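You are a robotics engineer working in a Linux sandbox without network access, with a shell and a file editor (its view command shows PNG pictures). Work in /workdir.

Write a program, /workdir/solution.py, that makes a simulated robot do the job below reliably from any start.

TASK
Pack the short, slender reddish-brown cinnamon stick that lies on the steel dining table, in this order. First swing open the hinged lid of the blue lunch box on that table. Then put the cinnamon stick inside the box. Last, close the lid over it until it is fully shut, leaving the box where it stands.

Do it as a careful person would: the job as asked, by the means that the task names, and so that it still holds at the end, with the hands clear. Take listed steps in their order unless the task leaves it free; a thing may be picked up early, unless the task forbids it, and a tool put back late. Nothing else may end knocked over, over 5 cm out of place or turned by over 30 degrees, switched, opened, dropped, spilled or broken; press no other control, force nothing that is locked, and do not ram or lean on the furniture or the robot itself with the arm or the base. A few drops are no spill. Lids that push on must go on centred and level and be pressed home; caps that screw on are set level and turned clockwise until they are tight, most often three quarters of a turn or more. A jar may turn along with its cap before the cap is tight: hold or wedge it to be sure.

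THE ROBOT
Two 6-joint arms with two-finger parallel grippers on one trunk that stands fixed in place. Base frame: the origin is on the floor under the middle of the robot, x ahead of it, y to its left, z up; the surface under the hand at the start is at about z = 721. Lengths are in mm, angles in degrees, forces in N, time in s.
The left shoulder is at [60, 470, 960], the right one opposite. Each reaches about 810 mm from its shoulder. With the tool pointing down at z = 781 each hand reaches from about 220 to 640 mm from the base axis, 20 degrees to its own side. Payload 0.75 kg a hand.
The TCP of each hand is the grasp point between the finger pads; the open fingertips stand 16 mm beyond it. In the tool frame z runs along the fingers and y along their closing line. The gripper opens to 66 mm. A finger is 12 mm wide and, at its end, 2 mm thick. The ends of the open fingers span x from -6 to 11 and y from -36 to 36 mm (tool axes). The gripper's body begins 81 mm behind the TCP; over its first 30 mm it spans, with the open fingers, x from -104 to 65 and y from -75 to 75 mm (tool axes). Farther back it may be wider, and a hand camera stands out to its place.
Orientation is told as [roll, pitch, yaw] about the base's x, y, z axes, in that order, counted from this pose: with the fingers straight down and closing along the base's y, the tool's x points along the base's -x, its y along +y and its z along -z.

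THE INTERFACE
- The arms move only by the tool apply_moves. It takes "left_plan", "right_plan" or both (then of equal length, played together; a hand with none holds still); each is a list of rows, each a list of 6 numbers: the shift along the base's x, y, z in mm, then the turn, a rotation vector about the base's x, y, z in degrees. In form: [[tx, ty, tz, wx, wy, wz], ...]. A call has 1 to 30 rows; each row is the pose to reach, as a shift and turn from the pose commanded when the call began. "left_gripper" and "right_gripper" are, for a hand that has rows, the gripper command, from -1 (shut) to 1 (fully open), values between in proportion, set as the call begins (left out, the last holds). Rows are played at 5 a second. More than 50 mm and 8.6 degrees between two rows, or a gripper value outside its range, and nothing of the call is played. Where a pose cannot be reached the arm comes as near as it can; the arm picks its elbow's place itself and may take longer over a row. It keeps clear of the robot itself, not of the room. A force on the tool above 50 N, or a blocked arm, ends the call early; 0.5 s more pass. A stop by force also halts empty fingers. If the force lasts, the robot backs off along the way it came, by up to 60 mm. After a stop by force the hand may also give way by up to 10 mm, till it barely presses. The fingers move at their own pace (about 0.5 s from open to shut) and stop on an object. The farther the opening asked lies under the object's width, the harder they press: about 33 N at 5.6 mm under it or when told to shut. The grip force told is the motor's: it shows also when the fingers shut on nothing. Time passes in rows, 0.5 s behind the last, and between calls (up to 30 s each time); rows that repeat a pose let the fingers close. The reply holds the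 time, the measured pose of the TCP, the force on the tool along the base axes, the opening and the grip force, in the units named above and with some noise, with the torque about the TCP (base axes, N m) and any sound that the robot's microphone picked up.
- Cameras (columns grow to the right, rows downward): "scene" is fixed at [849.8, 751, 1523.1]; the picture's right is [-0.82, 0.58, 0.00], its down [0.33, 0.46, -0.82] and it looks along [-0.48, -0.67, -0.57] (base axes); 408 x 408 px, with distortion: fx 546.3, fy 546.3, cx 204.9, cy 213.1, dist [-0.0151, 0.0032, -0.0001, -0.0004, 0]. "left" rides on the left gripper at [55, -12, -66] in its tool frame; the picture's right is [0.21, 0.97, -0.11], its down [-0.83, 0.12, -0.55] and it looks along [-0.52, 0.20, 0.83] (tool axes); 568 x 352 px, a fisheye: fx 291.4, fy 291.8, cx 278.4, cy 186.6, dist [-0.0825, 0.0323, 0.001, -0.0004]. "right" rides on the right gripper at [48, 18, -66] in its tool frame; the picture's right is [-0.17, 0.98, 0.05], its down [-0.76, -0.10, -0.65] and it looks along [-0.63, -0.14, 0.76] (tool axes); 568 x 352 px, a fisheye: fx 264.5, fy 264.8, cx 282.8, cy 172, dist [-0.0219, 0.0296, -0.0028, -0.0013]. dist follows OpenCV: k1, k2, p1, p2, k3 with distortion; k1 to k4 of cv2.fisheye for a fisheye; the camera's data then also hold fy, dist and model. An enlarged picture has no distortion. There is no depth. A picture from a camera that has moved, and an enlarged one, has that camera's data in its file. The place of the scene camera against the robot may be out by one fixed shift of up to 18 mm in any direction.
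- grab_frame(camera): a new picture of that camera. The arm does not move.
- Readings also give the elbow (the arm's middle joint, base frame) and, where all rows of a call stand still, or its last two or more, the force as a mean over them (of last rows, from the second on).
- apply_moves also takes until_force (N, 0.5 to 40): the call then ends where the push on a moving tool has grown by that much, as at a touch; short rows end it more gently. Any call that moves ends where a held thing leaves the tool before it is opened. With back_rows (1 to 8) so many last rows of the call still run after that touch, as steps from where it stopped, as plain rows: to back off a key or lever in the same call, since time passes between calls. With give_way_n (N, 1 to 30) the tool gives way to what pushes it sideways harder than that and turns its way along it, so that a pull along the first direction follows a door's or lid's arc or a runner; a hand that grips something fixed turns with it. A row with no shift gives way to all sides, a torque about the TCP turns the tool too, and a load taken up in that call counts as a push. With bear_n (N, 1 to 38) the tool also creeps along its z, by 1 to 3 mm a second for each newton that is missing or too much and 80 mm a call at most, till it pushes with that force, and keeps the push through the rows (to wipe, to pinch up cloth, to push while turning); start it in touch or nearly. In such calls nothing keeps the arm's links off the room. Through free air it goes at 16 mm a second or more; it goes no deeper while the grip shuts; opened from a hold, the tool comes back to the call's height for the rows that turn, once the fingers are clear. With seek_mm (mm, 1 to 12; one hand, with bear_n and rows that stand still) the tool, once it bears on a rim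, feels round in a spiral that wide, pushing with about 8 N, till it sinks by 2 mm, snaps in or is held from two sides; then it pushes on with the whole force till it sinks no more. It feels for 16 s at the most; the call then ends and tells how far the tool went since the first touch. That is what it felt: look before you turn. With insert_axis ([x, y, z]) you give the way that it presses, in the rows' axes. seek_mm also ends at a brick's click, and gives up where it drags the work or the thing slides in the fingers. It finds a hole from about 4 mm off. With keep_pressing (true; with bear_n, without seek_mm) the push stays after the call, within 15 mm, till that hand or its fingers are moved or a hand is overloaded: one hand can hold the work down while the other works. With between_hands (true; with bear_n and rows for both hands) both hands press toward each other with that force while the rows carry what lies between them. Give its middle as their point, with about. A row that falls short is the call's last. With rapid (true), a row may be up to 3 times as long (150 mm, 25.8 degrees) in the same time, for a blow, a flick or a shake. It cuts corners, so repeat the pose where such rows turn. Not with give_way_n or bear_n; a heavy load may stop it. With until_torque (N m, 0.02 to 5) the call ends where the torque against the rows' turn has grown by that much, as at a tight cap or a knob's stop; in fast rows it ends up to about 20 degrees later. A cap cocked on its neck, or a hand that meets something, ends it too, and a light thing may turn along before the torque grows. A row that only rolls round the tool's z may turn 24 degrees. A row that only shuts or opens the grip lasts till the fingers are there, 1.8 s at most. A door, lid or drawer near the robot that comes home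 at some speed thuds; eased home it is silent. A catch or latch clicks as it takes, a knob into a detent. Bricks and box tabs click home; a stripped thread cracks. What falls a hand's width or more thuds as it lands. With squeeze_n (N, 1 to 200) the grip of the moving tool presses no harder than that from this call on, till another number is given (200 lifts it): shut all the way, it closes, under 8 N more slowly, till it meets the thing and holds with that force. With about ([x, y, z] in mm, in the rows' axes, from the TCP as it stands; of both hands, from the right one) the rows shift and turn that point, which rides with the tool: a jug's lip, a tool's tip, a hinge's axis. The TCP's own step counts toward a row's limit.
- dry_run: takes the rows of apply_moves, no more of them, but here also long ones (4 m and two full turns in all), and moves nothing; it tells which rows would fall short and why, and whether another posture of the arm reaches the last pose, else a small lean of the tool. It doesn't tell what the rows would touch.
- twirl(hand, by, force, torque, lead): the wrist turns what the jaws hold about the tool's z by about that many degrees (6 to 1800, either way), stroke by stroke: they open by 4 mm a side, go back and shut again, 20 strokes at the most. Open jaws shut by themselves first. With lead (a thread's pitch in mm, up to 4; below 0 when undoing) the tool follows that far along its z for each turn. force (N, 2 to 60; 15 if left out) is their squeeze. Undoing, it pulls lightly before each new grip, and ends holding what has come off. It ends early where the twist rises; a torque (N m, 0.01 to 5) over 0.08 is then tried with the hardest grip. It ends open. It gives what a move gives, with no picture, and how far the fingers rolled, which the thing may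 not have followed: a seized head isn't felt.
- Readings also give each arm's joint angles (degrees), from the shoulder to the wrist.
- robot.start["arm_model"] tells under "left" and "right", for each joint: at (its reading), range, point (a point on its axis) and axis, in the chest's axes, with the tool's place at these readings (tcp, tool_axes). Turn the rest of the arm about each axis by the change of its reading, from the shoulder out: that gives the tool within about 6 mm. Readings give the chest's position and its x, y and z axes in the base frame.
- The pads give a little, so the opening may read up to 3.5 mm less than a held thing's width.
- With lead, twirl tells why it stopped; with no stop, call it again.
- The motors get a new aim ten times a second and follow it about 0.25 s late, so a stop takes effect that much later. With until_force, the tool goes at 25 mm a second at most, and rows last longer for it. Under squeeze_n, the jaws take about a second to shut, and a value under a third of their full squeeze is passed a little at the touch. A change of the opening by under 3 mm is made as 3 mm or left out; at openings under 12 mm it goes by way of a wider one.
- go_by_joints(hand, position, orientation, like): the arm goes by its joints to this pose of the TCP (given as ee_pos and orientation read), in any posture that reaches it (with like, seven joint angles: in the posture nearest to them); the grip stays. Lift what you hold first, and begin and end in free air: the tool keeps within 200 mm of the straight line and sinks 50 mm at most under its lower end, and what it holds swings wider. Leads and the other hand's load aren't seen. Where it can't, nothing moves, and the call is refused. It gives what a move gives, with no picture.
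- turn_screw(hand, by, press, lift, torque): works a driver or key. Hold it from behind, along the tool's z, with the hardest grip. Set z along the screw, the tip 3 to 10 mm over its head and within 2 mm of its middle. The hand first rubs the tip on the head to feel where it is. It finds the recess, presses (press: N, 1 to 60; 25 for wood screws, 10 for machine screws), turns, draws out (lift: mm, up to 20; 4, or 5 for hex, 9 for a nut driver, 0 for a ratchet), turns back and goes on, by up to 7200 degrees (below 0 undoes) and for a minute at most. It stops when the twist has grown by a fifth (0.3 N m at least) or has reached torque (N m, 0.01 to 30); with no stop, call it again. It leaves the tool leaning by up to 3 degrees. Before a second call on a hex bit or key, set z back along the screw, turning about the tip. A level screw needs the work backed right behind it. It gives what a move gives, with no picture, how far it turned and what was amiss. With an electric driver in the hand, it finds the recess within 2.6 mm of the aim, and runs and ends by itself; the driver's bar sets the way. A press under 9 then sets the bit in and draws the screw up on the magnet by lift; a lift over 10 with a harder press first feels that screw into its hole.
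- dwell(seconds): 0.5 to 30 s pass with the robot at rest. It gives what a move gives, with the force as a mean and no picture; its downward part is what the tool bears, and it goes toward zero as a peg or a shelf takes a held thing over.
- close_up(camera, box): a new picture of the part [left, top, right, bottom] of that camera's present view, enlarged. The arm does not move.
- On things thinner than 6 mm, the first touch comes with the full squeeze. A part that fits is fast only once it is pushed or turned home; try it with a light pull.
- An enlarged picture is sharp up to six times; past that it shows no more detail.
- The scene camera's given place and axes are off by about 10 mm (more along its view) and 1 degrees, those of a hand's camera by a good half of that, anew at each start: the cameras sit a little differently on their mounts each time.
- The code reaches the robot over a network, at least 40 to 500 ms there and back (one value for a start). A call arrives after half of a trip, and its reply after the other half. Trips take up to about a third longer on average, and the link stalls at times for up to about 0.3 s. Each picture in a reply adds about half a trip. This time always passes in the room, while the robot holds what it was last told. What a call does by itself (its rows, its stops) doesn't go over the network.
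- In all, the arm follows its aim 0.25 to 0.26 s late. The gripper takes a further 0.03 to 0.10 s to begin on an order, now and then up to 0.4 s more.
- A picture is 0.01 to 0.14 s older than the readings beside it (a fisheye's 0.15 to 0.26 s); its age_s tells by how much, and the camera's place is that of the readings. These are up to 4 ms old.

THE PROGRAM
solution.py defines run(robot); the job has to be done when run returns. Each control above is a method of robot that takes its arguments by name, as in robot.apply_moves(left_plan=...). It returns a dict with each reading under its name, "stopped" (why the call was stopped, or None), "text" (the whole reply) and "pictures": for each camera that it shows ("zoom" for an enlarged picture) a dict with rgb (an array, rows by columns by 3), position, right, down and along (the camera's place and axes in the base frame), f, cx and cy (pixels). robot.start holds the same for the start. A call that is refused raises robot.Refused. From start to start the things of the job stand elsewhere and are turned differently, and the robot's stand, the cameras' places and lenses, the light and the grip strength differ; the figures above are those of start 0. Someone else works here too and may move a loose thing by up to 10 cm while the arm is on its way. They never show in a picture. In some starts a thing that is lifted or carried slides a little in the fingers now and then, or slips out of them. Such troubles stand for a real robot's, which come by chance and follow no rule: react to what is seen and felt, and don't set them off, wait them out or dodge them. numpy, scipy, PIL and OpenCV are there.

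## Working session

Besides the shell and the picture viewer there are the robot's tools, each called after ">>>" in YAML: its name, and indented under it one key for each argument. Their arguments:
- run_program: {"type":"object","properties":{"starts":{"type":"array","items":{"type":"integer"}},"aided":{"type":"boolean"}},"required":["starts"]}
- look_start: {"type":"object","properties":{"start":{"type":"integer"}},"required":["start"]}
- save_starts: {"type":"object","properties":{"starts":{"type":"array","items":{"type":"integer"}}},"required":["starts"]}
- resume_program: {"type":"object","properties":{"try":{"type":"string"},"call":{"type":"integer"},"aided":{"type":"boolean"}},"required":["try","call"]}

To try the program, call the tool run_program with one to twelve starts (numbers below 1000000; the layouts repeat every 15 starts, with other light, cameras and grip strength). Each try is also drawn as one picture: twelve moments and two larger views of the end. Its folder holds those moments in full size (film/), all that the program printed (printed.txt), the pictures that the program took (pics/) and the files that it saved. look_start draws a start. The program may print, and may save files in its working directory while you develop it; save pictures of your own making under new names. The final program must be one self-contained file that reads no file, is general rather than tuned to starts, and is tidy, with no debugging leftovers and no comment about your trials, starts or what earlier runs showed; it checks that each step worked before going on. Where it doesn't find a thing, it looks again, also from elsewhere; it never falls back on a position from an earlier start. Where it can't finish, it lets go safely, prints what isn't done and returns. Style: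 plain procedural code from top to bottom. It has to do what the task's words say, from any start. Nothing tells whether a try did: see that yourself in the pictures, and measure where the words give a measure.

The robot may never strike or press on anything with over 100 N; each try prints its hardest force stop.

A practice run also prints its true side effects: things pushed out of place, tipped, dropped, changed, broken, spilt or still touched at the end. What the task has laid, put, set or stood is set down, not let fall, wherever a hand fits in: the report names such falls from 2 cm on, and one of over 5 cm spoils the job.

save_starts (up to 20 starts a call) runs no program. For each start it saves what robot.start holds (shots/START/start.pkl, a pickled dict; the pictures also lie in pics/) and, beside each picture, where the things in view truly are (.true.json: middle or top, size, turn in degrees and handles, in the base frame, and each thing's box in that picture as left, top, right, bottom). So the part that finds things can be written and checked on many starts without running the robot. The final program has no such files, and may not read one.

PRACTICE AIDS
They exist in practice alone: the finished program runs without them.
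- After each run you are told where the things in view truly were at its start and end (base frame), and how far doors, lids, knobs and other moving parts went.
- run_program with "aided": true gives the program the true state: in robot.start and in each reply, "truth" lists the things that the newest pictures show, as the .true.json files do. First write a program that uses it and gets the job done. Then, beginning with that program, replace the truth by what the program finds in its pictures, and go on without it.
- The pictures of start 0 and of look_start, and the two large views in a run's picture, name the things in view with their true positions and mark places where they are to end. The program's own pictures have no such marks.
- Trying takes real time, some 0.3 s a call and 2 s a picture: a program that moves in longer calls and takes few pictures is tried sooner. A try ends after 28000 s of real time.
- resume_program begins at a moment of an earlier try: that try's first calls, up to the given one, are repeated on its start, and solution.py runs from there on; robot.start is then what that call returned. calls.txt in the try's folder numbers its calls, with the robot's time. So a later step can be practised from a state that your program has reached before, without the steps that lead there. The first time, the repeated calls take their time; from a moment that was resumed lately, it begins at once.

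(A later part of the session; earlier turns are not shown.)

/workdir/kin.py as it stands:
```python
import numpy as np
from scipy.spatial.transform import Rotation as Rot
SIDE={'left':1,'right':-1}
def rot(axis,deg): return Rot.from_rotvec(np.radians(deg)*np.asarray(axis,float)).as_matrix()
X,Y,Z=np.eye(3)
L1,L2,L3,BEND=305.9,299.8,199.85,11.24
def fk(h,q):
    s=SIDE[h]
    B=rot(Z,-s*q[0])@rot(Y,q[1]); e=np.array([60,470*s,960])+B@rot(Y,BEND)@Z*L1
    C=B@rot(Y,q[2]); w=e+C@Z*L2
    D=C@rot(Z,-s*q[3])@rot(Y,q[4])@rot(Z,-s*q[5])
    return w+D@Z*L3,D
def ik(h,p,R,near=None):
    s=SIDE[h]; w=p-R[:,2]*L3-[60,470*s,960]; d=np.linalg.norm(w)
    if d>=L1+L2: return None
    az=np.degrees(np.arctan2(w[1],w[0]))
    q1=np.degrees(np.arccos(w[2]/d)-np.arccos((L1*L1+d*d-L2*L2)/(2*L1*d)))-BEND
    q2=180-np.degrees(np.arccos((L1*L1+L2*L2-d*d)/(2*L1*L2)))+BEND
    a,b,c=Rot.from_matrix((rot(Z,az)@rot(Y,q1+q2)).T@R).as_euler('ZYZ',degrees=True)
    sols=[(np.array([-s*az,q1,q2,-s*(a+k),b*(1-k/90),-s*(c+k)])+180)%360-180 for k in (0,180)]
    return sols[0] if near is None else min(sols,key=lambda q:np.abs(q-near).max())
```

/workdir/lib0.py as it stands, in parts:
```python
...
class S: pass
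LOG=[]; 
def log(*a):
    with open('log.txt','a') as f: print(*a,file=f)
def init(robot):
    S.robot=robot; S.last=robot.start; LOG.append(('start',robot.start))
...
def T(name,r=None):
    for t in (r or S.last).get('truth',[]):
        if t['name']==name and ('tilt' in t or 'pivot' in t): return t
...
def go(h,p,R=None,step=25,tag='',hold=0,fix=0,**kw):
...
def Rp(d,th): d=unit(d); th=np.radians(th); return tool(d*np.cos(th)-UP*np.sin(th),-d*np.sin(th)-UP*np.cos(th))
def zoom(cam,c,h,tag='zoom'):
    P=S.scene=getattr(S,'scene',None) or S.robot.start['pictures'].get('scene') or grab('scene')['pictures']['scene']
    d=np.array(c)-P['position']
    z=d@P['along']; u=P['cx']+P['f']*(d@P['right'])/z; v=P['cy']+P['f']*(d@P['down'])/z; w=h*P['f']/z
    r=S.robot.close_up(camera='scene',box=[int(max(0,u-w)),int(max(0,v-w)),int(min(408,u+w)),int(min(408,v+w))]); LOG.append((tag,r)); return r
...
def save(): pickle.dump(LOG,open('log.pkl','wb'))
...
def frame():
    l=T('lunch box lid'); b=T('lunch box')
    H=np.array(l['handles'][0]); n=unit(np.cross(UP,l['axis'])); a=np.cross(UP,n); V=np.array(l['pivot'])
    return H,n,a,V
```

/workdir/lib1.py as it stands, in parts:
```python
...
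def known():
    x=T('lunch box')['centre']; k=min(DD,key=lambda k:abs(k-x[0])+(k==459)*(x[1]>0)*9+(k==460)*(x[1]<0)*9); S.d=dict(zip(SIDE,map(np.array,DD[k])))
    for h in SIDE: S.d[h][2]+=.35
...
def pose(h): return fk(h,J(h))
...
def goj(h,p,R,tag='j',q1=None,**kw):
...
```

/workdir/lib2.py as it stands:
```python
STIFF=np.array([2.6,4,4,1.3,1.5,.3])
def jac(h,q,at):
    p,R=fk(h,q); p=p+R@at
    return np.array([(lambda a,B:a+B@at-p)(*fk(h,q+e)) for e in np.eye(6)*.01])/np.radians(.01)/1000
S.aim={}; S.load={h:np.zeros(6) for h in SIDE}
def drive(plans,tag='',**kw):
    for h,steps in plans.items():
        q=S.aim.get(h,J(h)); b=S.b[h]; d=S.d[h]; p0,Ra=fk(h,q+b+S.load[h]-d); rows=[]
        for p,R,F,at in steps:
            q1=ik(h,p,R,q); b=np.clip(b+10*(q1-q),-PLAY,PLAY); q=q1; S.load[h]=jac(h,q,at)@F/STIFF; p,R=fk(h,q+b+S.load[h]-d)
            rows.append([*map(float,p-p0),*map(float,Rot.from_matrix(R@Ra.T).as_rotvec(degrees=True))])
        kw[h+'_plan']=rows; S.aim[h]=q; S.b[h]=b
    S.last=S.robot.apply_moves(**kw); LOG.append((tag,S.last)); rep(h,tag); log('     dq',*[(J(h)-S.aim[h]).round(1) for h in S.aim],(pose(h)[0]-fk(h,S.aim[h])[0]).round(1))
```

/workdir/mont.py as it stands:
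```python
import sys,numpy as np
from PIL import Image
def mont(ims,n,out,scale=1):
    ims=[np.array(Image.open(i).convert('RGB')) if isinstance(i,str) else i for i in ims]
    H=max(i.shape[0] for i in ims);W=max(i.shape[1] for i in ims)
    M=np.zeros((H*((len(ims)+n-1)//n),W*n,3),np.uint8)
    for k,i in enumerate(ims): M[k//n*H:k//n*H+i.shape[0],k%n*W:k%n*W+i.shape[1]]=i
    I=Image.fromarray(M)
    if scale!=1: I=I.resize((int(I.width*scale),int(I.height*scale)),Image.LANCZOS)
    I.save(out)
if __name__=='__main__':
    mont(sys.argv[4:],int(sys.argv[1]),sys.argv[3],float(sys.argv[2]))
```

```bash
cd /workdir && d=$(ls -d runs/* | tail -1); cat $d/log.txt; ls $d/pics; python3 mont.py 3 0.9 pics/a.png $d/pics/*.png
```

```text
j [388  62 900] F [ 1 -1  5] op 66.1 | [ 314 -163 1084] [8 8 7]  lid (-0.0, 768.0) ([499, -23, 740], 0.0, 0)
j [438  84 863] F [ 1 -2  5] op 66.1 | [ 314 -163 1084] [8 8 7]  lid (-0.0, 768.0) ([499, -23, 740], 0.0, 0)
   q [ 29.  35. 100.  88.  51. 143.] [ 29.  35. 100.  88.  50. 142.]
j [439  64 785] F [-10   7   7] op 66.1 | [ 314 -163 1084] [8 8 7]  lid (-0.0, 768.0) ([499, -23, 740], 0.0, 0)
   q [ 31.  48.  95.  96.  49. 133.] [ 31.  48.  95.  96.  49. 133.]
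 [438  52 782] F [-10   8   8] op 66.1 | [ 314 -163 1084] [7 8 8]  lid (-0.0, 768.0) ([499, -23, 740], 0.0, 0)
    err [-0.9  1.  -1. ] [-0.1 -0.  -0.1] [ 33.  49.  93.  97.  49. 133.]
 [440  51 783] F [-10   8   7] op 66.1 | [ 314 -163 1084] [7 8 6]  lid (-0.0, 768.0) ([499, -23, 740], 0.0, 0)
    err [ 0.3 -0.7 -0.2] [ 0.1  0.1 -0.2] [ 33.  49.  93.  96.  48. 134.]
 [438  44 782] F [-10   9   8] op 66.1 | [ 314 -163 1084] [7 8 8]  lid (-0.0, 768.0) ([499, -23, 740], 0.0, 0)
    err [-0.9  0.4 -1.7] [-0.3  0.4 -0.1] [ 33.  50.  92.  97.  48. 135.]
w 54.20591526761632 [[-0.56 -0.66  0.5 ]
 [-0.1   0.66  0.75]
 [-0.82  0.37 -0.44]]
j [ 267  -12 1007] F [2 2 5] op 66.1 | [438  44 782] [-10   9   8]  lid (-0.0, 768.0) ([499, -23, 740], 0.0, 0)
j [ 368 -124  869] F [2 2 5] op 66.1 | [438  44 782] [-9  8  8]  lid (-0.0, 768.0) ([499, -23, 740], 0.0, 0)
   q [  44.   19.  134.  162.   39. -147.] [  43.   18.  135.  160.   38. -146.]
j [ 385 -106  767] F [-6 -6  9] op 66.1 | [438  44 782] [-11   8   8]  lid (-0.0, 768.0) ([499, -23, 740], 0.0, 0)
   q [  44.   41.  125.  166.   51. -152.] [  44.   41.  126.  165.   51. -152.]
 [396 -94 767] F [-8 -8  8] op 66.1 | [438  44 782] [-9  8  7]  lid (-0.0, 768.0) ([499, -23, 740], 0.0, 0)
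    err [ 0.2  0.6 -1. ] [-0.2 -0.2 -0.1] [  44.   42.  122.  166.   49. -152.]
 [404 -85 767] F [-9 -7  8] op 66.1 | [438  44 782] [-10   9   8]  lid (-0.0, 768.0) ([499, -23, 740], 0.0, 0)
    err [-0.7  0.9 -0.5] [0.  0.2 0. ] [  44.   43.  119.  165.   47. -150.]
pre [404 -83 770] F [ 1 -4  3] op 66.1 | [434  38 782] [-4  8 -5]  lid (-0.0, 769.0) ([502, -26, 741], 0.0, 1)
     dq [ 0.7  0.3 -0.5 -0.4  0.   0.1] [ 0.2 -0.  -0.1 -0.   0.5 -0.1] [-0.9  2.4  2.1]
grip [406 -86 770] F [-1 -6  4] op 50.0 | [436  40 782] [-1  9 -6]  lid (-0.0, 772.0) ([505, -25, 743], -1.0, 2)
     dq [ 0.5  0.3 -0.4 -0.6 -0.   0.1] [-0.3  0.  -0.1 -0.2  0.6 -0.1] [ 1.9 -0.1  1.9]
squeeze [407 -86 770] F [-10 -30   8] op 50.8 | [432  38 780] [ 9 18 -3]  lid (-0.0, 772.0) ([504, -24, 743], 0.0, 2)
     dq [ 0.9  0.3 -0.5 -1.3 -0.2  0.9] [-0.3  0.  -0.1 -0.1  0.5 -0. ] [ 2.3 -0.2  2. ]
r4 [411 -86 773] F [-14 -31  13] op 51.4 | [433  38 780] [ 9 18 -4]  lid (-0.0, 774.0) ([507, -22, 744], 2.0, 2)
     dq [ 0.8  0.4 -0.5 -1.3 -0.2  0.8] [-0.3  0.1 -0.5  0.4  0.7 -1.4] [5.3 0.7 3.5]
r8 [412 -87 774] F [-13 -30  13] op 51.1 | [433  39 780] [ 9 19 -3]  lid (-0.0, 774.0) ([507, -21, 744], 2.0, 2)
     dq [ 0.8  0.3 -0.4 -1.1 -0.2  0.7] [-0.4  0.2 -0.6  0.2  0.6 -1.3] [5.6 0.7 3.1]
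r12 [412 -87 775] F [-14 -28  12] op 51.1 | [433  39 780] [ 8 18 -3]  lid (-0.0, 774.0) ([507, -21, 744], 1.0, 2)
     dq [ 0.8  0.3 -0.4 -1.2 -0.2  0.6] [-0.   0.  -0.6  0.7  0.1 -1.5] [4.7 1.4 2.8]
r16 [411 -88 775] F [-14 -28  12] op 50.4 | [433  39 780] [ 9 18 -2]  lid (-0.0, 774.0) ([507, -21, 744], 1.0, 2)
     dq [ 0.8  0.3 -0.4 -1.2 -0.2  0.6] [ 0.2  0.2 -0.4  1.1  0.3 -1.1] [3.1 1.4 1.4]
r20 [412 -89 774] F [-14 -27  10] op 50.0 | [433  38 780] [ 8 18 -2]  lid (-0.0, 775.0) ([508, -21, 744], 2.0, 3)
     dq [ 0.8  0.3 -0.4 -1.1 -0.2  0.8] [ 0.3  0.3 -0.5  1.1  0.  -0.8] [ 2.5  1.6 -0.4]
r24 [412 -87 777] F [ 5  3 -3] op 47.9 | [431  37 781] [-1  0  1] stopped in row 4 (right hand): the held  lid (-0.0, 768.0) ([550, -15, 740], 19.0, 0)
     dq [ 1.   0.4 -0.4 -0.8  0.1  0.8] [ 0.6  0.5 -0.7  1.2  0.5 -0.2] [1.3 4.7 1.1]
000_left.json
000_left.png
000_right.json
000_right.png
000_scene.json
000_scene.png
016_right.json
016_right.png
017_left.json
017_left.png
021_right.json
021_right.png
023_right.json
023_right.png
024_zoom.json
024_zoom.png
028_right.json
028_right.png
031_right.json
031_right.png
035_right.json
035_right.png
036_zoom.json
036_zoom.png
```

View /workdir/pics/a.png

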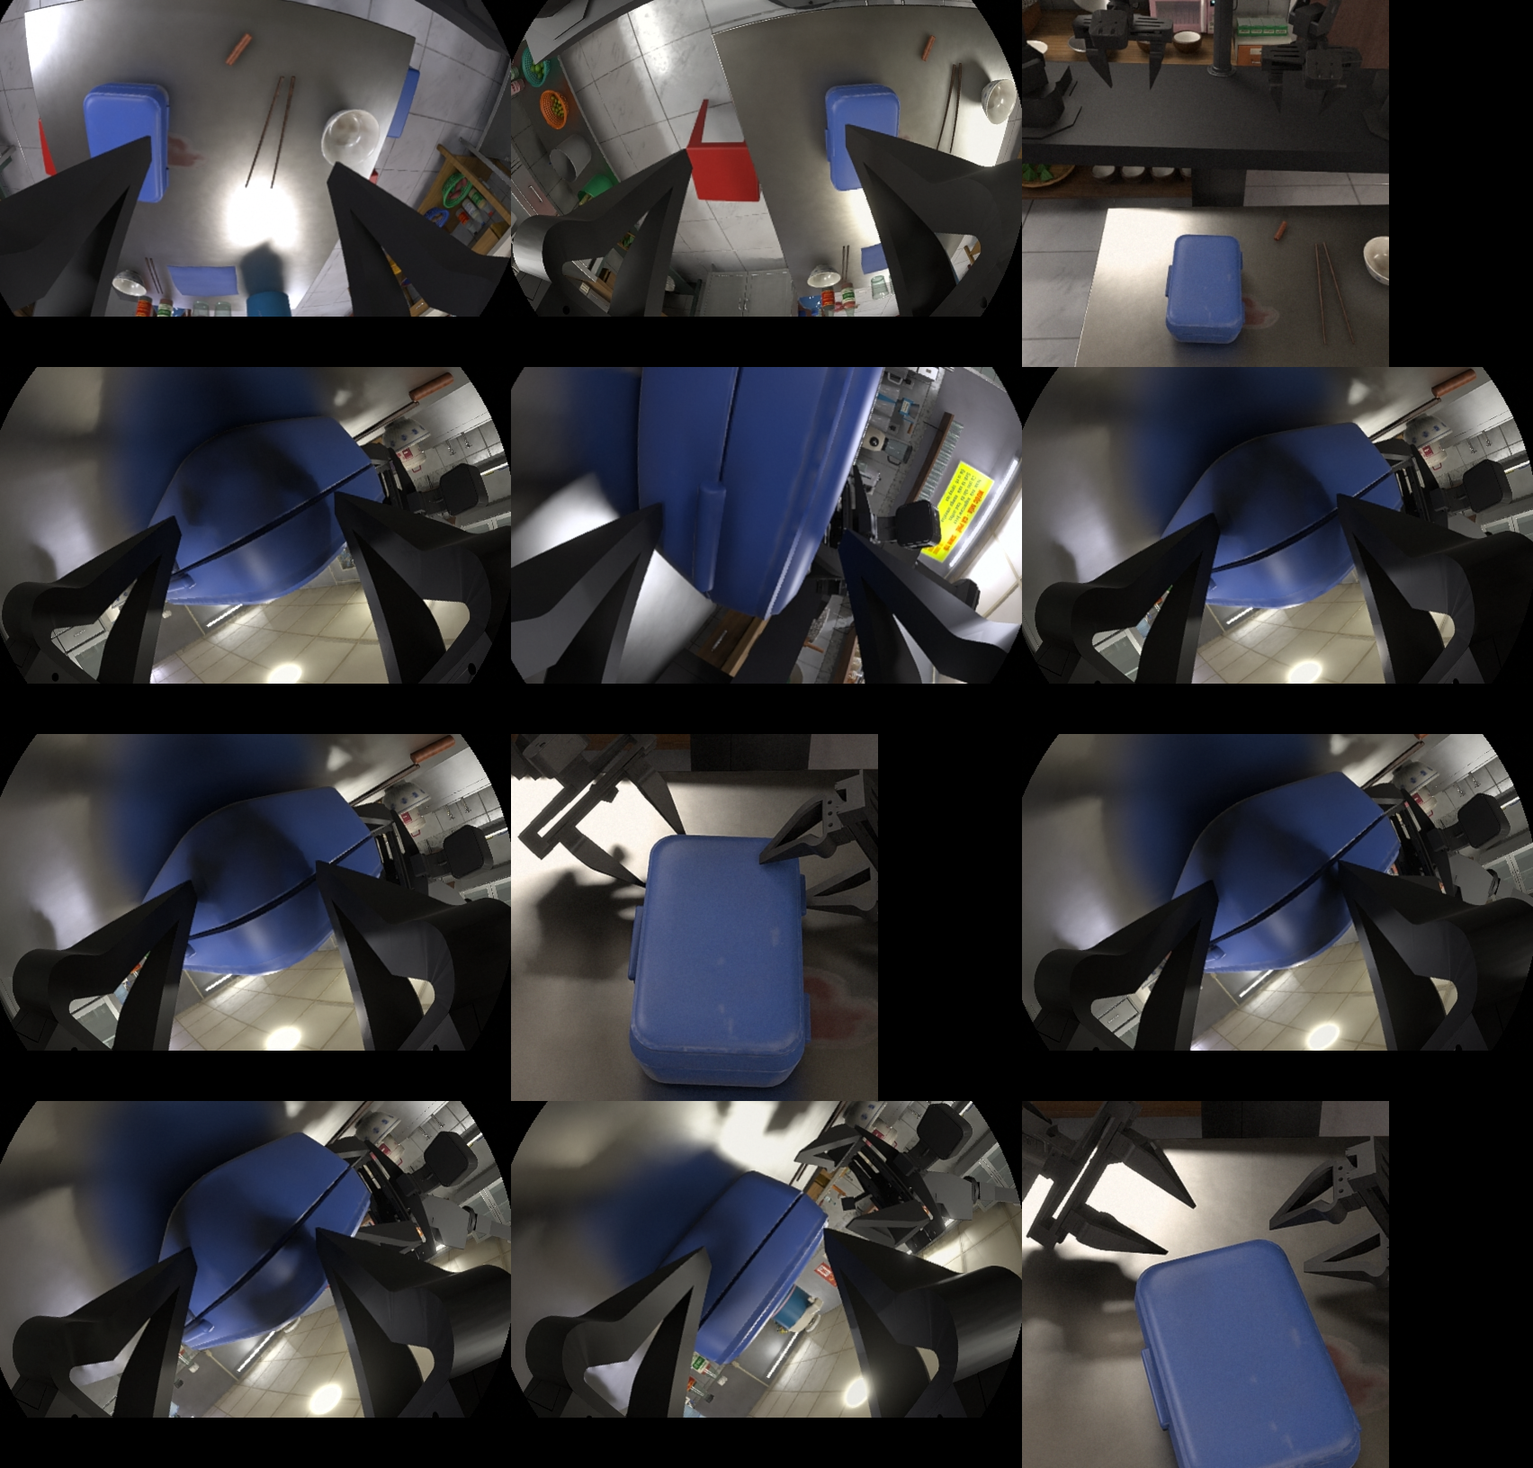

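```bash
cd /workdir && cat >> lib2.py <<'E'
def rep(h,tag):
    r=S.last; l=T('lunch box lid'); b=T('lunch box'); o='left' if h=='right' else 'right'
    if tag=='j': return
    snd=[x for x in r['text'].split('\n') if 'sound' in x.lower() or 'heard' in x.lower() or 'click' in x]
    log(tag,np.round(pose(h)[0]).astype(int),'F',np.round(r[h+'_force']).astype(int),'M',r[h+'_wrist_torque'],'op',r[h+'_opening'],'|',np.round(pose(o)[0]).astype(int),np.round(r[o+'_force']).astype(int),(r['stopped'] or '')[:60],'lid',l and (l['now'],l['handles'][0][2]),b and (np.int32(b['centre']).tolist(),b['yaw'],b.get('tilt')),*snd)
E
cat > e19.py <<'E'
def run(robot):
    init(robot); known()
    try:
        H,n,a,V=frame(); b=T('lunch box'); tz=b['foot_top_z'][0]; sc=b['size'][0]/200; C=np.r_[b['centre'][:2],tz]
        h='right' if n[1]<0 else 'left'; s=SIDE[h]; o='left' if h=='right' else 'right'
        e=a*np.sign(-a[0]); op=34
        def look():
            r=robot.close_up(camera=h,box=[200,60,380,240]); LOG.append(('z',r))
        Rb=Rp(n,32)@rot(Z,-90*s); lo=np.sign(-Rb[2,1]); cb=np.array([3.4,31.5*lo,16])
        tb=C-n*(64.6*sc-1)+e*54*sc+UP*33; pb=tb-Rb@cb
        goj(o,pb+UP*80-n*40,Rb,grip=1); goj(o,pb-n*20+UP*8,Rb); go(o,pb,Rb,step=4)
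        P=C+n*(65.8*sc+1)+e*55*sc+UP*43*sc; ca=np.array([-1.25,0,16]); d=-n
        sg=np.sign(np.cross(d,e)[2])
        def at(r,dz=0,push=0):
            R=rot(d,r*sg)@Rp(d,33); return P+UP*dz+d*push-R@ca,R
        pa,R=at(-24)
        goj(h,pa-d*50+UP*100,R,grip=op/33-1); goj(h,pa-d*25+UP*8,R); go(h,pa+d*3,R,step=4); look()
        def both(ks,r,tag): drive({o:[(pb,Rb,-d*k-UP*k*.3,cb) for k in ks],h:[(*at(r,0,3),d*k-UP*k*.2,ca) for k in ks]},tag)
        both((3,6,9,12),-24,'pre'); look()
        for r in (-16,-8,0,4):
            drive({h:[(*at(k,0,3),d*12-UP*2.4,ca) for k in (r-3,r-2,r-1,r)]},f'r{r}'); look()
        both(np.linspace(14,32,8),4,'squeeze'); look()
        for r in (8,12,16,20,24,28):
            drive({h:[(*at(k,0,3),d*32-UP*6.4,ca) for k in (r-3,r-2,r-1,r)]},f'r{r}'); look()
        zoom('scene',H-n*60,150)
    finally: save()
E
cat kin.py lib0.py lib1.py lib2.py e19.py > solution.py
```

```text
(no output)
```

>>> run_program:
  starts: [11]
  aided: true

```text
start 11: the program ran to its end; ended at 57 s after 36 calls; force stops 0; side effects: lunch box is still touched; picture: runs/028_start11/film.png
truly, at the start (base frame, mm): lunch box lid middle [499.0, -25.0, 785.0], turned to -0.0 degrees (shut 0.0, open 105.0); cinnamon quill middle [331.0, 141.0, 725.0], turned 64.0 degrees; chopstick middle [478.0, 206.0, 722.0], turned -5.0 degrees; chopstick middle [474.0, 241.0, 722.0], turned 3.0 degrees; used rice bowl middle [433.0, 347.0, 746.0], turned -72.0 degrees; lunch box middle [499.0, -23.0, 740.0], turned 0.0 degrees; table drawer middle [408.0, 102.0, 622.0], slid to 0.0 (shut 0.0, open 255.0)
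truly, at the end (base frame, mm): lunch box lid middle [494.0, -31.0, 791.0], turned to -0.0 degrees (shut 0.0, open 105.0); cinnamon quill middle [331.0, 141.0, 725.0], turned 64.0 degrees; lunch box middle [492.0, -31.0, 746.0], turned 1.0 degrees; table drawer middle [408.0, 102.0, 622.0], slid to 0.0 (shut 0.0, open 255.0); chopstick middle [478.0, 206.0, 722.0], turned -5.0 degrees; chopstick middle [474.0, 241.0, 722.0], turned 3.0 degrees; used rice bowl middle [433.0, 347.0, 746.0], turned -72.0 degrees
truly, parts that move: lunch box lid turns from 0 (shut) to 105 (open) degrees: -0 at the start, -0 to -0 on the way, -0 at the end; table drawer slides from 0 (shut) to 255 (open) mm: 0 at the start, 0 to 0 on the way, 0 at the end
```

```bash
cd /workdir && d=$(ls -d runs/* | tail -1); cat $d/log.txt; python3 mont.py 5 0.55 pics/a.png $d/pics/*zoom.png
```

```text
   q [ 30.  34.  98.  82.  48. 150.] [ 30.  34.  98.  81.  47. 151.]
   q [ 32.  45.  94.  90.  46. 140.] [ 33.  45.  95.  90.  46. 140.]
 [440  40 785] F [-10   9   8] M [-0.12, 0.08, -0.36] op 66.1 | [ 314 -163 1084] [7 8 8]  lid (-0.0, 768.0) ([499, -23, 740], 0.0, 0)
    err [-0.3  0.9 -2. ] [ 0.  -0.1  0.1] [ 34.  48.  91.  91.  44. 141.]
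   q [  24.   25.  117.  100.   44. -164.] [  23.   25.  117.  100.   44. -164.]
   q [ 27.  41. 112. 115.  45. 180.] [ 27.  41. 112. 115.  45. 177.]
 [ 435 -116  769] F [-11  -6   7] M [0.36, -0.05, 0.18] op 33.9 | [440  40 785] [-9  9  7]  lid (-0.0, 768.0) ([499, -23, 740], 0.0, 0)
    err [ -4.9 -13.2  -0.6] [-0.2 -1.4  0. ] [ 30.  43. 111. 119.  45. 176.]
pre [ 436 -110  765] F [-10  -7   8] M [0.35, -0.07, 0.19] op 33.9 | [437  36 787] [-4  4 -2]  lid (-0.0, 768.0) ([499, -25, 740], 1.0, 0)
     dq [ 0.4  0.2 -0.4 -0.6  0.1  0.3] [  0.   -0.4   2.1 183.   85.8 175.9] [-3.6 -7.8 -5.4]
r-16 [ 435 -110  764] F [-10  -5   8] M [0.17, -0.04, 0.02] op 33.9 | [437  35 787] [-4  4 -2]  lid (-0.0, 768.0) ([499, -26, 740], 1.0, 0)
     dq [ 0.4  0.2 -0.4 -0.6  0.2  0.1] [  1.1  -0.6   5.2 193.1  86.  160.6] [-5.2 -7.9 -6.6]
r-8 [ 437 -110  764] F [-4 -4  7] M [0.28, -0.05, 0.26] op 33.9 | [437  35 787] [-5  3 -1]  lid (-0.0, 768.0) ([499, -26, 740], 1.0, 0)
     dq [ 0.4  0.2 -0.4 -0.6  0.2  0.1] [  2.2  -1.4   8.4 202.7  87.6 146.2] [-5.  -7.8 -6.5]
r0 [ 437 -110  764] F [-1 -2  5] M [0.31, -0.07, 0.25] op 33.9 | [437  35 787] [-4  4 -2]  lid (-0.0, 768.0) ([499, -26, 740], 1.0, 0)
     dq [ 0.4  0.2 -0.4 -0.6  0.2  0.1] [  3.3  -2.7  12.2 211.3  90.6 132.8] [-5.6 -7.6 -6.3]
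r4 [ 436 -110  764] F [5 2 4] M [-0.44, -0.01, -0.06] op 33.9 | [437  35 787] [-5  3 -1]  lid (-0.0, 768.0) ([499, -26, 740], 1.0, 0)
     dq [ 0.4  0.2 -0.4 -0.6  0.2  0.1] [  3.9  -3.4  14.3 215.1  92.5 126.6] [-6.7 -7.1 -7.2]
squeeze [ 435 -109  763] F [  3 -21   8] M [-0.54, -0.05, -0.18] op 34.6 | [436  34 788] [-2 22  2]  lid (0.0, 768.0) ([498, -28, 740], 0.0, 0)
     dq [ 0.6  0.2 -0.5 -0.7  0.5  0.3] [  4.2  -3.3  14.7 216.6  92.9 126.3] [-8.1 -6.8 -8.1]
r8 [ 434 -109  762] F [  7 -18   7] M [-0.65, -0.08, 0.0] op 34.6 | [435  34 788] [-1 21  2]  lid (-0.0, 768.0) ([498, -28, 740], 0.0, 0)
     dq [ 0.6  0.2 -0.5 -0.7  0.5  0.2] [  4.7  -4.2  17.  220.1  95.3 120.4] [-9.2 -6.9 -8.2]
r12 [ 433 -109  762] F [  7 -18   7] M [-0.23, -0.27, 0.23] op 34.6 | [435  34 788] [-1 21  1]  lid (-0.0, 768.0) ([497, -28, 740], -1.0, 0)
     dq [ 0.6  0.2 -0.6 -0.9  0.6  0.4] [  5.3  -5.2  19.5 223.6  98.  114.5] [-11.4  -6.8  -8.2]
r16 [ 425 -109  756] F [  6 -16   4] M [0.12, -0.17, 0.05] op 33.9 | [433  32 788] [-3 20  2]  lid (-0.0, 781.0) ([491, -32, 748], -3.0, 5)
     dq [ 0.8  0.2 -0.5 -0.7  0.8  0.1] [  6.4  -5.8  22.5 226.8 100.5 109.7] [-19.8  -6.  -14.9]
r20 [ 422 -109  753] F [  5 -15   4] M [-0.21, -0.03, -0.22] op 34.3 | [431  31 789] [-3 21  0]  lid (-0.0, 783.0) ([494, -29, 749], 2.0, 6)
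     dq [ 1.   0.2 -0.5 -0.8  0.8  0.4] [  7.   -6.9  25.1 229.  103.1 105.8] [-23.6  -6.2 -17.4]
r24 [ 420 -110  751] F [  7 -13   3] M [-0.57, 0.05, -0.32] op 34.3 | [430  30 789] [-3 20  2]  lid (-0.0, 781.0) ([493, -30, 748], 2.0, 5)
     dq [ 1.2  0.1 -0.5 -0.7  0.8  0.4] [  7.5  -8.1  27.7 230.9 105.8 101.2] [-25.8  -7.1 -18.7]
r28 [ 416 -109  749] F [  6 -13   3] M [-0.59, 0.14, -0.33] op 34.3 | [430  30 789] [-2 20  1]  lid (-0.0, 778.0) ([492, -31, 746], 1.0, 4)
     dq [ 1.2  0.1 -0.5 -0.7  0.8  0.4] [  8.3  -9.4  30.6 233.4 108.7  96.8] [-30.   -6.8 -20.6]
```

View /workdir/pics/a.png

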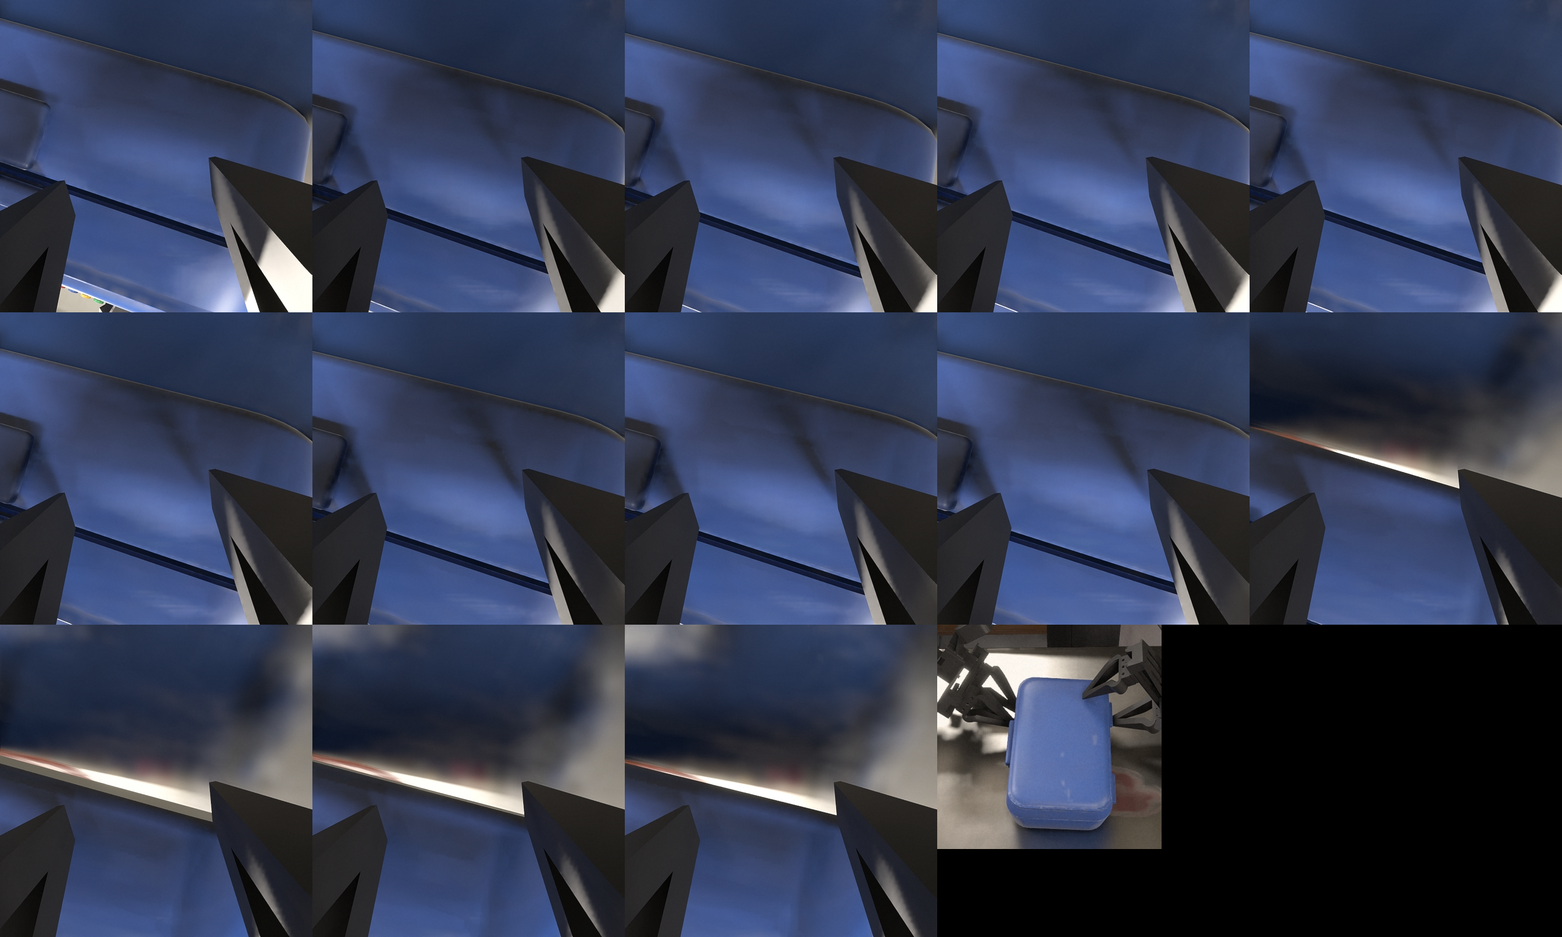

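```bash
cd /workdir && sed -i 's/at(-24)/at(-15)/; s/12),-24/12),-15/; s/(-16,-8,0,4)/(-11,-7,-3,1,4)/' e19.py && cat kin.py lib0.py lib1.py lib2.py e19.py > solution.py
```

```text
(no output)
```

>>> run_program:
  starts: [11]
  aided: true

```text
start 11: the program ran to its end; ended at 48 s after 36 calls; force stops 0; side effects: lunch box is still touched; lunch box lid is still touched; picture: runs/029_start11/film.png
truly, at the start (base frame, mm): lunch box lid middle [499.0, -25.0, 785.0], turned to -0.0 degrees (shut 0.0, open 105.0); cinnamon quill middle [331.0, 141.0, 725.0], turned 64.0 degrees; chopstick middle [478.0, 206.0, 722.0], turned -5.0 degrees; chopstick middle [474.0, 241.0, 722.0], turned 3.0 degrees; used rice bowl middle [433.0, 347.0, 746.0], turned -72.0 degrees; lunch box middle [499.0, -23.0, 740.0], turned 0.0 degrees; table drawer middle [408.0, 102.0, 622.0], slid to 0.0 (shut 0.0, open 255.0)
truly, at the end (base frame, mm): lunch box lid middle [503.0, -18.0, 785.0], turned to 0.0 degrees (shut 0.0, open 105.0); cinnamon quill middle [331.0, 141.0, 725.0], turned 64.0 degrees; lunch box middle [503.0, -15.0, 740.0], turned 3.0 degrees; table drawer middle [408.0, 102.0, 622.0], slid to 0.0 (shut 0.0, open 255.0); chopstick middle [478.0, 206.0, 722.0], turned -5.0 degrees; chopstick middle [474.0, 241.0, 722.0], turned 3.0 degrees; used rice bowl middle [433.0, 347.0, 746.0], turned -72.0 degrees
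truly, parts that move: lunch box lid turns from 0 (shut) to 105 (open) degrees: -0 at the start, -0 to -0 on the way, 0 at the end; table drawer slides from 0 (shut) to 255 (open) mm: 0 at the start, 0 to 0 on the way, 0 at the end
```

```bash
cd /workdir && d=$(ls -d runs/* | tail -1); cat $d/log.txt; python3 mont.py 5 0.55 pics/a.png $d/pics/*zoom.png
```

```text
   q [ 30.  34.  98.  82.  48. 150.] [ 30.  34.  98.  81.  47. 151.]
   q [ 32.  45.  94.  90.  46. 140.] [ 32.  45.  95.  91.  45. 140.]
 [439  40 785] F [-10   9   8] M [-0.12, 0.08, -0.36] op 66.1 | [ 314 -163 1084] [7 8 8]  lid (-0.0, 768.0) ([499, -23, 740], 0.0, 0)
    err [-0.8  0.6 -2.3] [-0.1 -0.1  0.2] [ 35.  48.  91.  91.  44. 141.]
   q [  23.   26.  113.   90.   46. -148.] [  23.   26.  113.   90.   46. -147.]
   q [  26.   42.  109.  104.   45. -163.] [  26.   42.  109.  104.   45. -164.]
 [ 441 -104  768] F [-12  -8   9] M [-0.32, -0.08, -0.05] op 33.9 | [440  40 784] [-9  9  8]  lid (-0.0, 768.0) ([500, -22, 740], 0.0, 0)
    err [ 0.5 -1.9 -2.8] [-0.4 -0.2 -0.4] [  29.   44.  105.  107.   43. -163.]
pre [ 439 -102  770] F [ -6 -17  -1] M [-0.53, -0.06, -0.36] op 33.9 | [440  41 784] [-4 17 -3]  lid (-0.0, 769.0) ([499, -20, 740], 0.0, 0)
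     dq [-0.3  0.3 -0.3 -1.2  0.4  0.5] [-0.1  0.3 -0.3 -0.7  0.5  0.6] [-1.2  0.6 -0.8]
r-11 [ 440 -102  770] F [-14 -19  10] M [-0.44, -0.14, -0.36] op 33.9 | [440  41 784] [-6 19 -2]  lid (-0.0, 768.0) ([499, -20, 740], 0.0, 0)
     dq [-0.3  0.3 -0.3 -1.2  0.4  0.5] [-0.1  0.3 -0.2 -0.1  0.6 -0.2] [-1.2  0.6 -0.7]
r-7 [ 441 -102  770] F [-14 -19   9] M [-0.44, -0.16, -0.37] op 33.9 | [440  41 784] [-7 19 -2]  lid (-0.0, 768.0) ([499, -20, 740], 0.0, 0)
     dq [-0.3  0.3 -0.3 -1.2  0.4  0.5] [-0.1  0.3 -0.2 -0.1  0.6  0. ] [-0.6  0.5 -0.7]
r-3 [ 441 -102  770] F [-15 -20  10] M [-0.41, -0.27, -0.33] op 33.9 | [440  41 784] [-6 19 -2]  lid (-0.0, 769.0) ([499, -20, 740], 0.0, 0)
     dq [-0.3  0.3 -0.4 -1.2  0.4  0.6] [ 0.   0.2 -0.1 -0.3  0.3 -0.2] [-1.1  0.4 -0.7]
r1 [ 441 -101  771] F [-16 -19  11] M [-0.37, -0.24, -0.4] op 33.9 | [441  42 785] [-3 15 -5]  lid (0.0, 768.0) ([499, -19, 740], 0.0, 0)
     dq [-0.3  0.3 -0.3 -1.3  0.4  0.6] [ 0.2 -0.1  0.2  0.4  0.1 -0.2] [-1.5  1.   0.6]
r4 [ 442 -101  772] F [-15 -20  11] M [-0.33, -0.23, -0.21] op 33.9 | [441  42 785] [-2 16 -4]  lid (-0.0, 768.0) ([500, -19, 740], 0.0, 0)
     dq [-0.4  0.3 -0.4 -1.3  0.4  0.6] [ 0.1  0.  -0.1  0.1  0.4 -0.4] [-0.8  1.6  1.5]
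squeeze [ 443 -100  772] F [-13 -40  14] M [-0.51, -0.34, -0.21] op 33.9 | [441  42 785] [-5 38  2]  lid (-0.0, 768.0) ([501, -18, 740], 0.0, 0)
     dq [-0.4  0.3 -0.4 -1.5  0.4  0.5] [ 0.   0.2 -0.4  0.1  0.7 -0.1] [-0.4  2.1  1.7]
r8 [ 444 -100  774] F [-16 -38  13] M [-0.44, -0.3, -0.44] op 33.9 | [442  43 785] [-4 37  0]  lid (-0.0, 768.0) ([501, -18, 740], 0.0, 0)
     dq [-0.5  0.3 -0.4 -1.6  0.5  0.5] [ 0.2 -0.1  0.1  1.1  0.3 -0.7] [-0.1  2.8  2.9]
r12 [445 -99 775] F [-14 -37  13] M [-0.43, -0.26, -0.42] op 33.9 | [442  43 785] [-5 38  1]  lid (-0.0, 768.0) ([501, -17, 740], 1.0, 0)
     dq [-0.5  0.3 -0.4 -1.6  0.5  0.5] [ 0.3 -0.3  0.2  1.2 -0.1 -0.3] [0.8 3.3 4.2]
r16 [447 -99 776] F [-15 -38  15] M [-0.45, -0.43, -0.55] op 33.9 | [442  43 785] [-5 38  2]  lid (-0.0, 768.0) ([502, -16, 740], 1.0, 0)
     dq [-0.5  0.3 -0.4 -1.4  0.5  0.4] [ 0.2 -0.3 -0.1  1.3 -0.1 -0.1] [2.5 3.9 5.4]
r20 [449 -99 777] F [-14 -36  15] M [-0.47, -0.35, -0.64] op 33.6 | [441  43 785] [-5 36  2]  lid (-0.0, 768.0) ([502, -16, 740], 2.0, 0)
     dq [-0.5  0.3 -0.4 -1.5  0.6  0.5] [ 0.2 -0.5 -0.1  1.2 -0.2  0.1] [3.5 3.8 6.9]
r24 [451 -99 778] F [-14 -36  16] M [-0.47, -0.39, -0.68] op 33.6 | [441  43 785] [-5 37  2]  lid (0.0, 768.0) ([503, -16, 740], 3.0, 0)
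     dq [-0.5  0.3 -0.3 -1.4  0.7  0.5] [ 0.1 -0.6  0.   1.7 -0.3 -0.1] [4.9 3.8 8. ]
r28 [452 -98 779] F [-13 -36  17] M [-0.67, -0.48, -0.56] op 33.6 | [441  43 785] [-6 36  3]  lid (0.0, 768.0) ([503, -15, 740], 3.0, 0)
     dq [-0.5  0.3 -0.4 -1.6  0.8  0.7] [ 0.1 -0.8  0.3  1.9 -0.7 -0.3] [5.5 4.1 8.9]
```

View /workdir/pics/a.png

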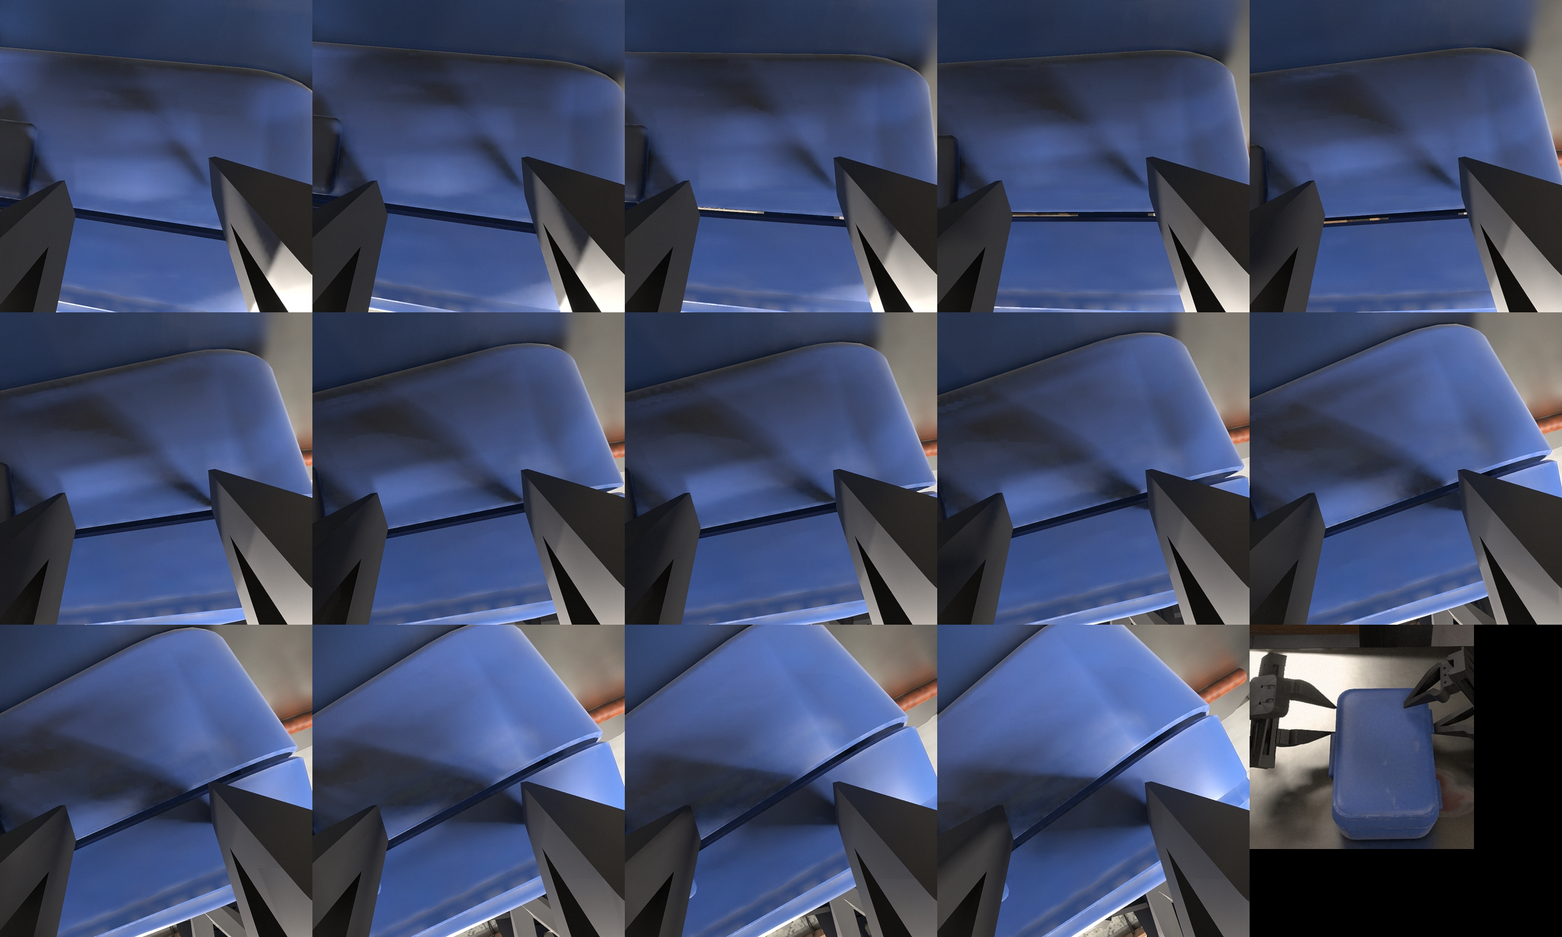

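```bash
cd /workdir && cat > e20.py <<'E'
def run(robot):
    init(robot); known()
    try:
        H,n,a,V=frame(); b=T('lunch box'); tz=b['foot_top_z'][0]; sc=b['size'][0]/200; C=np.r_[b['centre'][:2],tz]
        h='right' if n[1]<0 else 'left'; s=SIDE[h]; o='left' if h=='right' else 'right'
        e=a*np.sign(-a[0]); op=32
        def look():
            r=robot.close_up(camera=h,box=[190,70,370,250]); LOG.append(('z',r))
        Rb=Rp(n,32)@rot(Z,-90*s); lo=np.sign(-Rb[2,1]); cb=np.array([3.4,31.5*lo,16])
        tb=C-n*(64.6*sc-1)+e*30*sc+UP*33; pb=tb-Rb@cb
        goj(o,pb+UP*80-n*40,Rb,grip=1); goj(o,pb-n*20+UP*8,Rb); go(o,pb,Rb,step=4)
        P=C+n*(65.8*sc+1)+e*34*sc+UP*40*sc; ca=np.array([-1.25,0,16]); d=-n
        sg=np.sign(np.cross(d,e)[2])
        def at(r,dz=0,push=0):
            R=rot(d,r*sg)@Rp(d,28); return P+UP*dz+d*push-R@ca,R
        pa,R=at(38)
        goj(h,pa-d*50+UP*100,R,grip=op/33-1); goj(h,pa-d*25+UP*4,R); go(h,pa+d*3,R,step=4); look()
        def both(ks,r,tag): drive({o:[(pb,Rb,-d*k-UP*k*.35,cb) for k in ks],h:[(*at(r,0,3),d*k-UP*k*.2,ca) for k in ks]},tag)
        both((3,6,9,12),38,'pre'); look()
        for r in (32,26):
            drive({h:[(*at(k,0,3),d*12-UP*2.4,ca) for k in (r+4.5,r+3,r+1.5,r)]},f'r{r}'); look()
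        both(np.linspace(14,32,8),26,'squeeze'); look()
        for r in (20,14,8,2,-4,-10,-16,-22):
            drive({h:[(*at(k,0,3),d*32-UP*6.4,ca) for k in (r+4.5,r+3,r+1.5,r)]},f'r{r}'); look()
        zoom('scene',H-n*60,150)
    finally: save()
E
cat kin.py lib0.py lib1.py lib2.py e20.py > solution.py
```

```text
(no output)
```

>>> run_program:
  starts: [11]
  aided: true

```text
start 11: the program ran to its end; ended at 43 s after 33 calls; force stops 0; side effects: lunch box is still touched; lunch box lid is still touched; picture: runs/030_start11/film.png
truly, at the start (base frame, mm): lunch box lid middle [499.0, -25.0, 785.0], turned to -0.0 degrees (shut 0.0, open 105.0); cinnamon quill middle [331.0, 141.0, 725.0], turned 64.0 degrees; chopstick middle [478.0, 206.0, 722.0], turned -5.0 degrees; chopstick middle [474.0, 241.0, 722.0], turned 3.0 degrees; used rice bowl middle [433.0, 347.0, 746.0], turned -72.0 degrees; lunch box middle [499.0, -23.0, 740.0], turned 0.0 degrees; table drawer middle [408.0, 102.0, 622.0], slid to 0.0 (shut 0.0, open 255.0)
truly, at the end (base frame, mm): lunch box lid middle [503.0, -20.0, 792.0], turned to 5.9 degrees (shut 0.0, open 105.0); cinnamon quill middle [331.0, 141.0, 725.0], turned 64.0 degrees; lunch box middle [503.0, -20.0, 740.0], turned 2.0 degrees; chopstick middle [478.0, 206.0, 722.0], turned -5.0 degrees; table drawer middle [408.0, 102.0, 622.0], slid to 0.0 (shut 0.0, open 255.0); chopstick middle [474.0, 241.0, 722.0], turned 3.0 degrees; used rice bowl middle [433.0, 347.0, 746.0], turned -72.0 degrees
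truly, parts that move: lunch box lid turns from 0 (shut) to 105 (open) degrees: -0 at the start, -0 to 5.9 on the way, 5.9 at the end; table drawer slides from 0 (shut) to 255 (open) mm: 0 at the start, 0 to 0 on the way, 0 at the end
```

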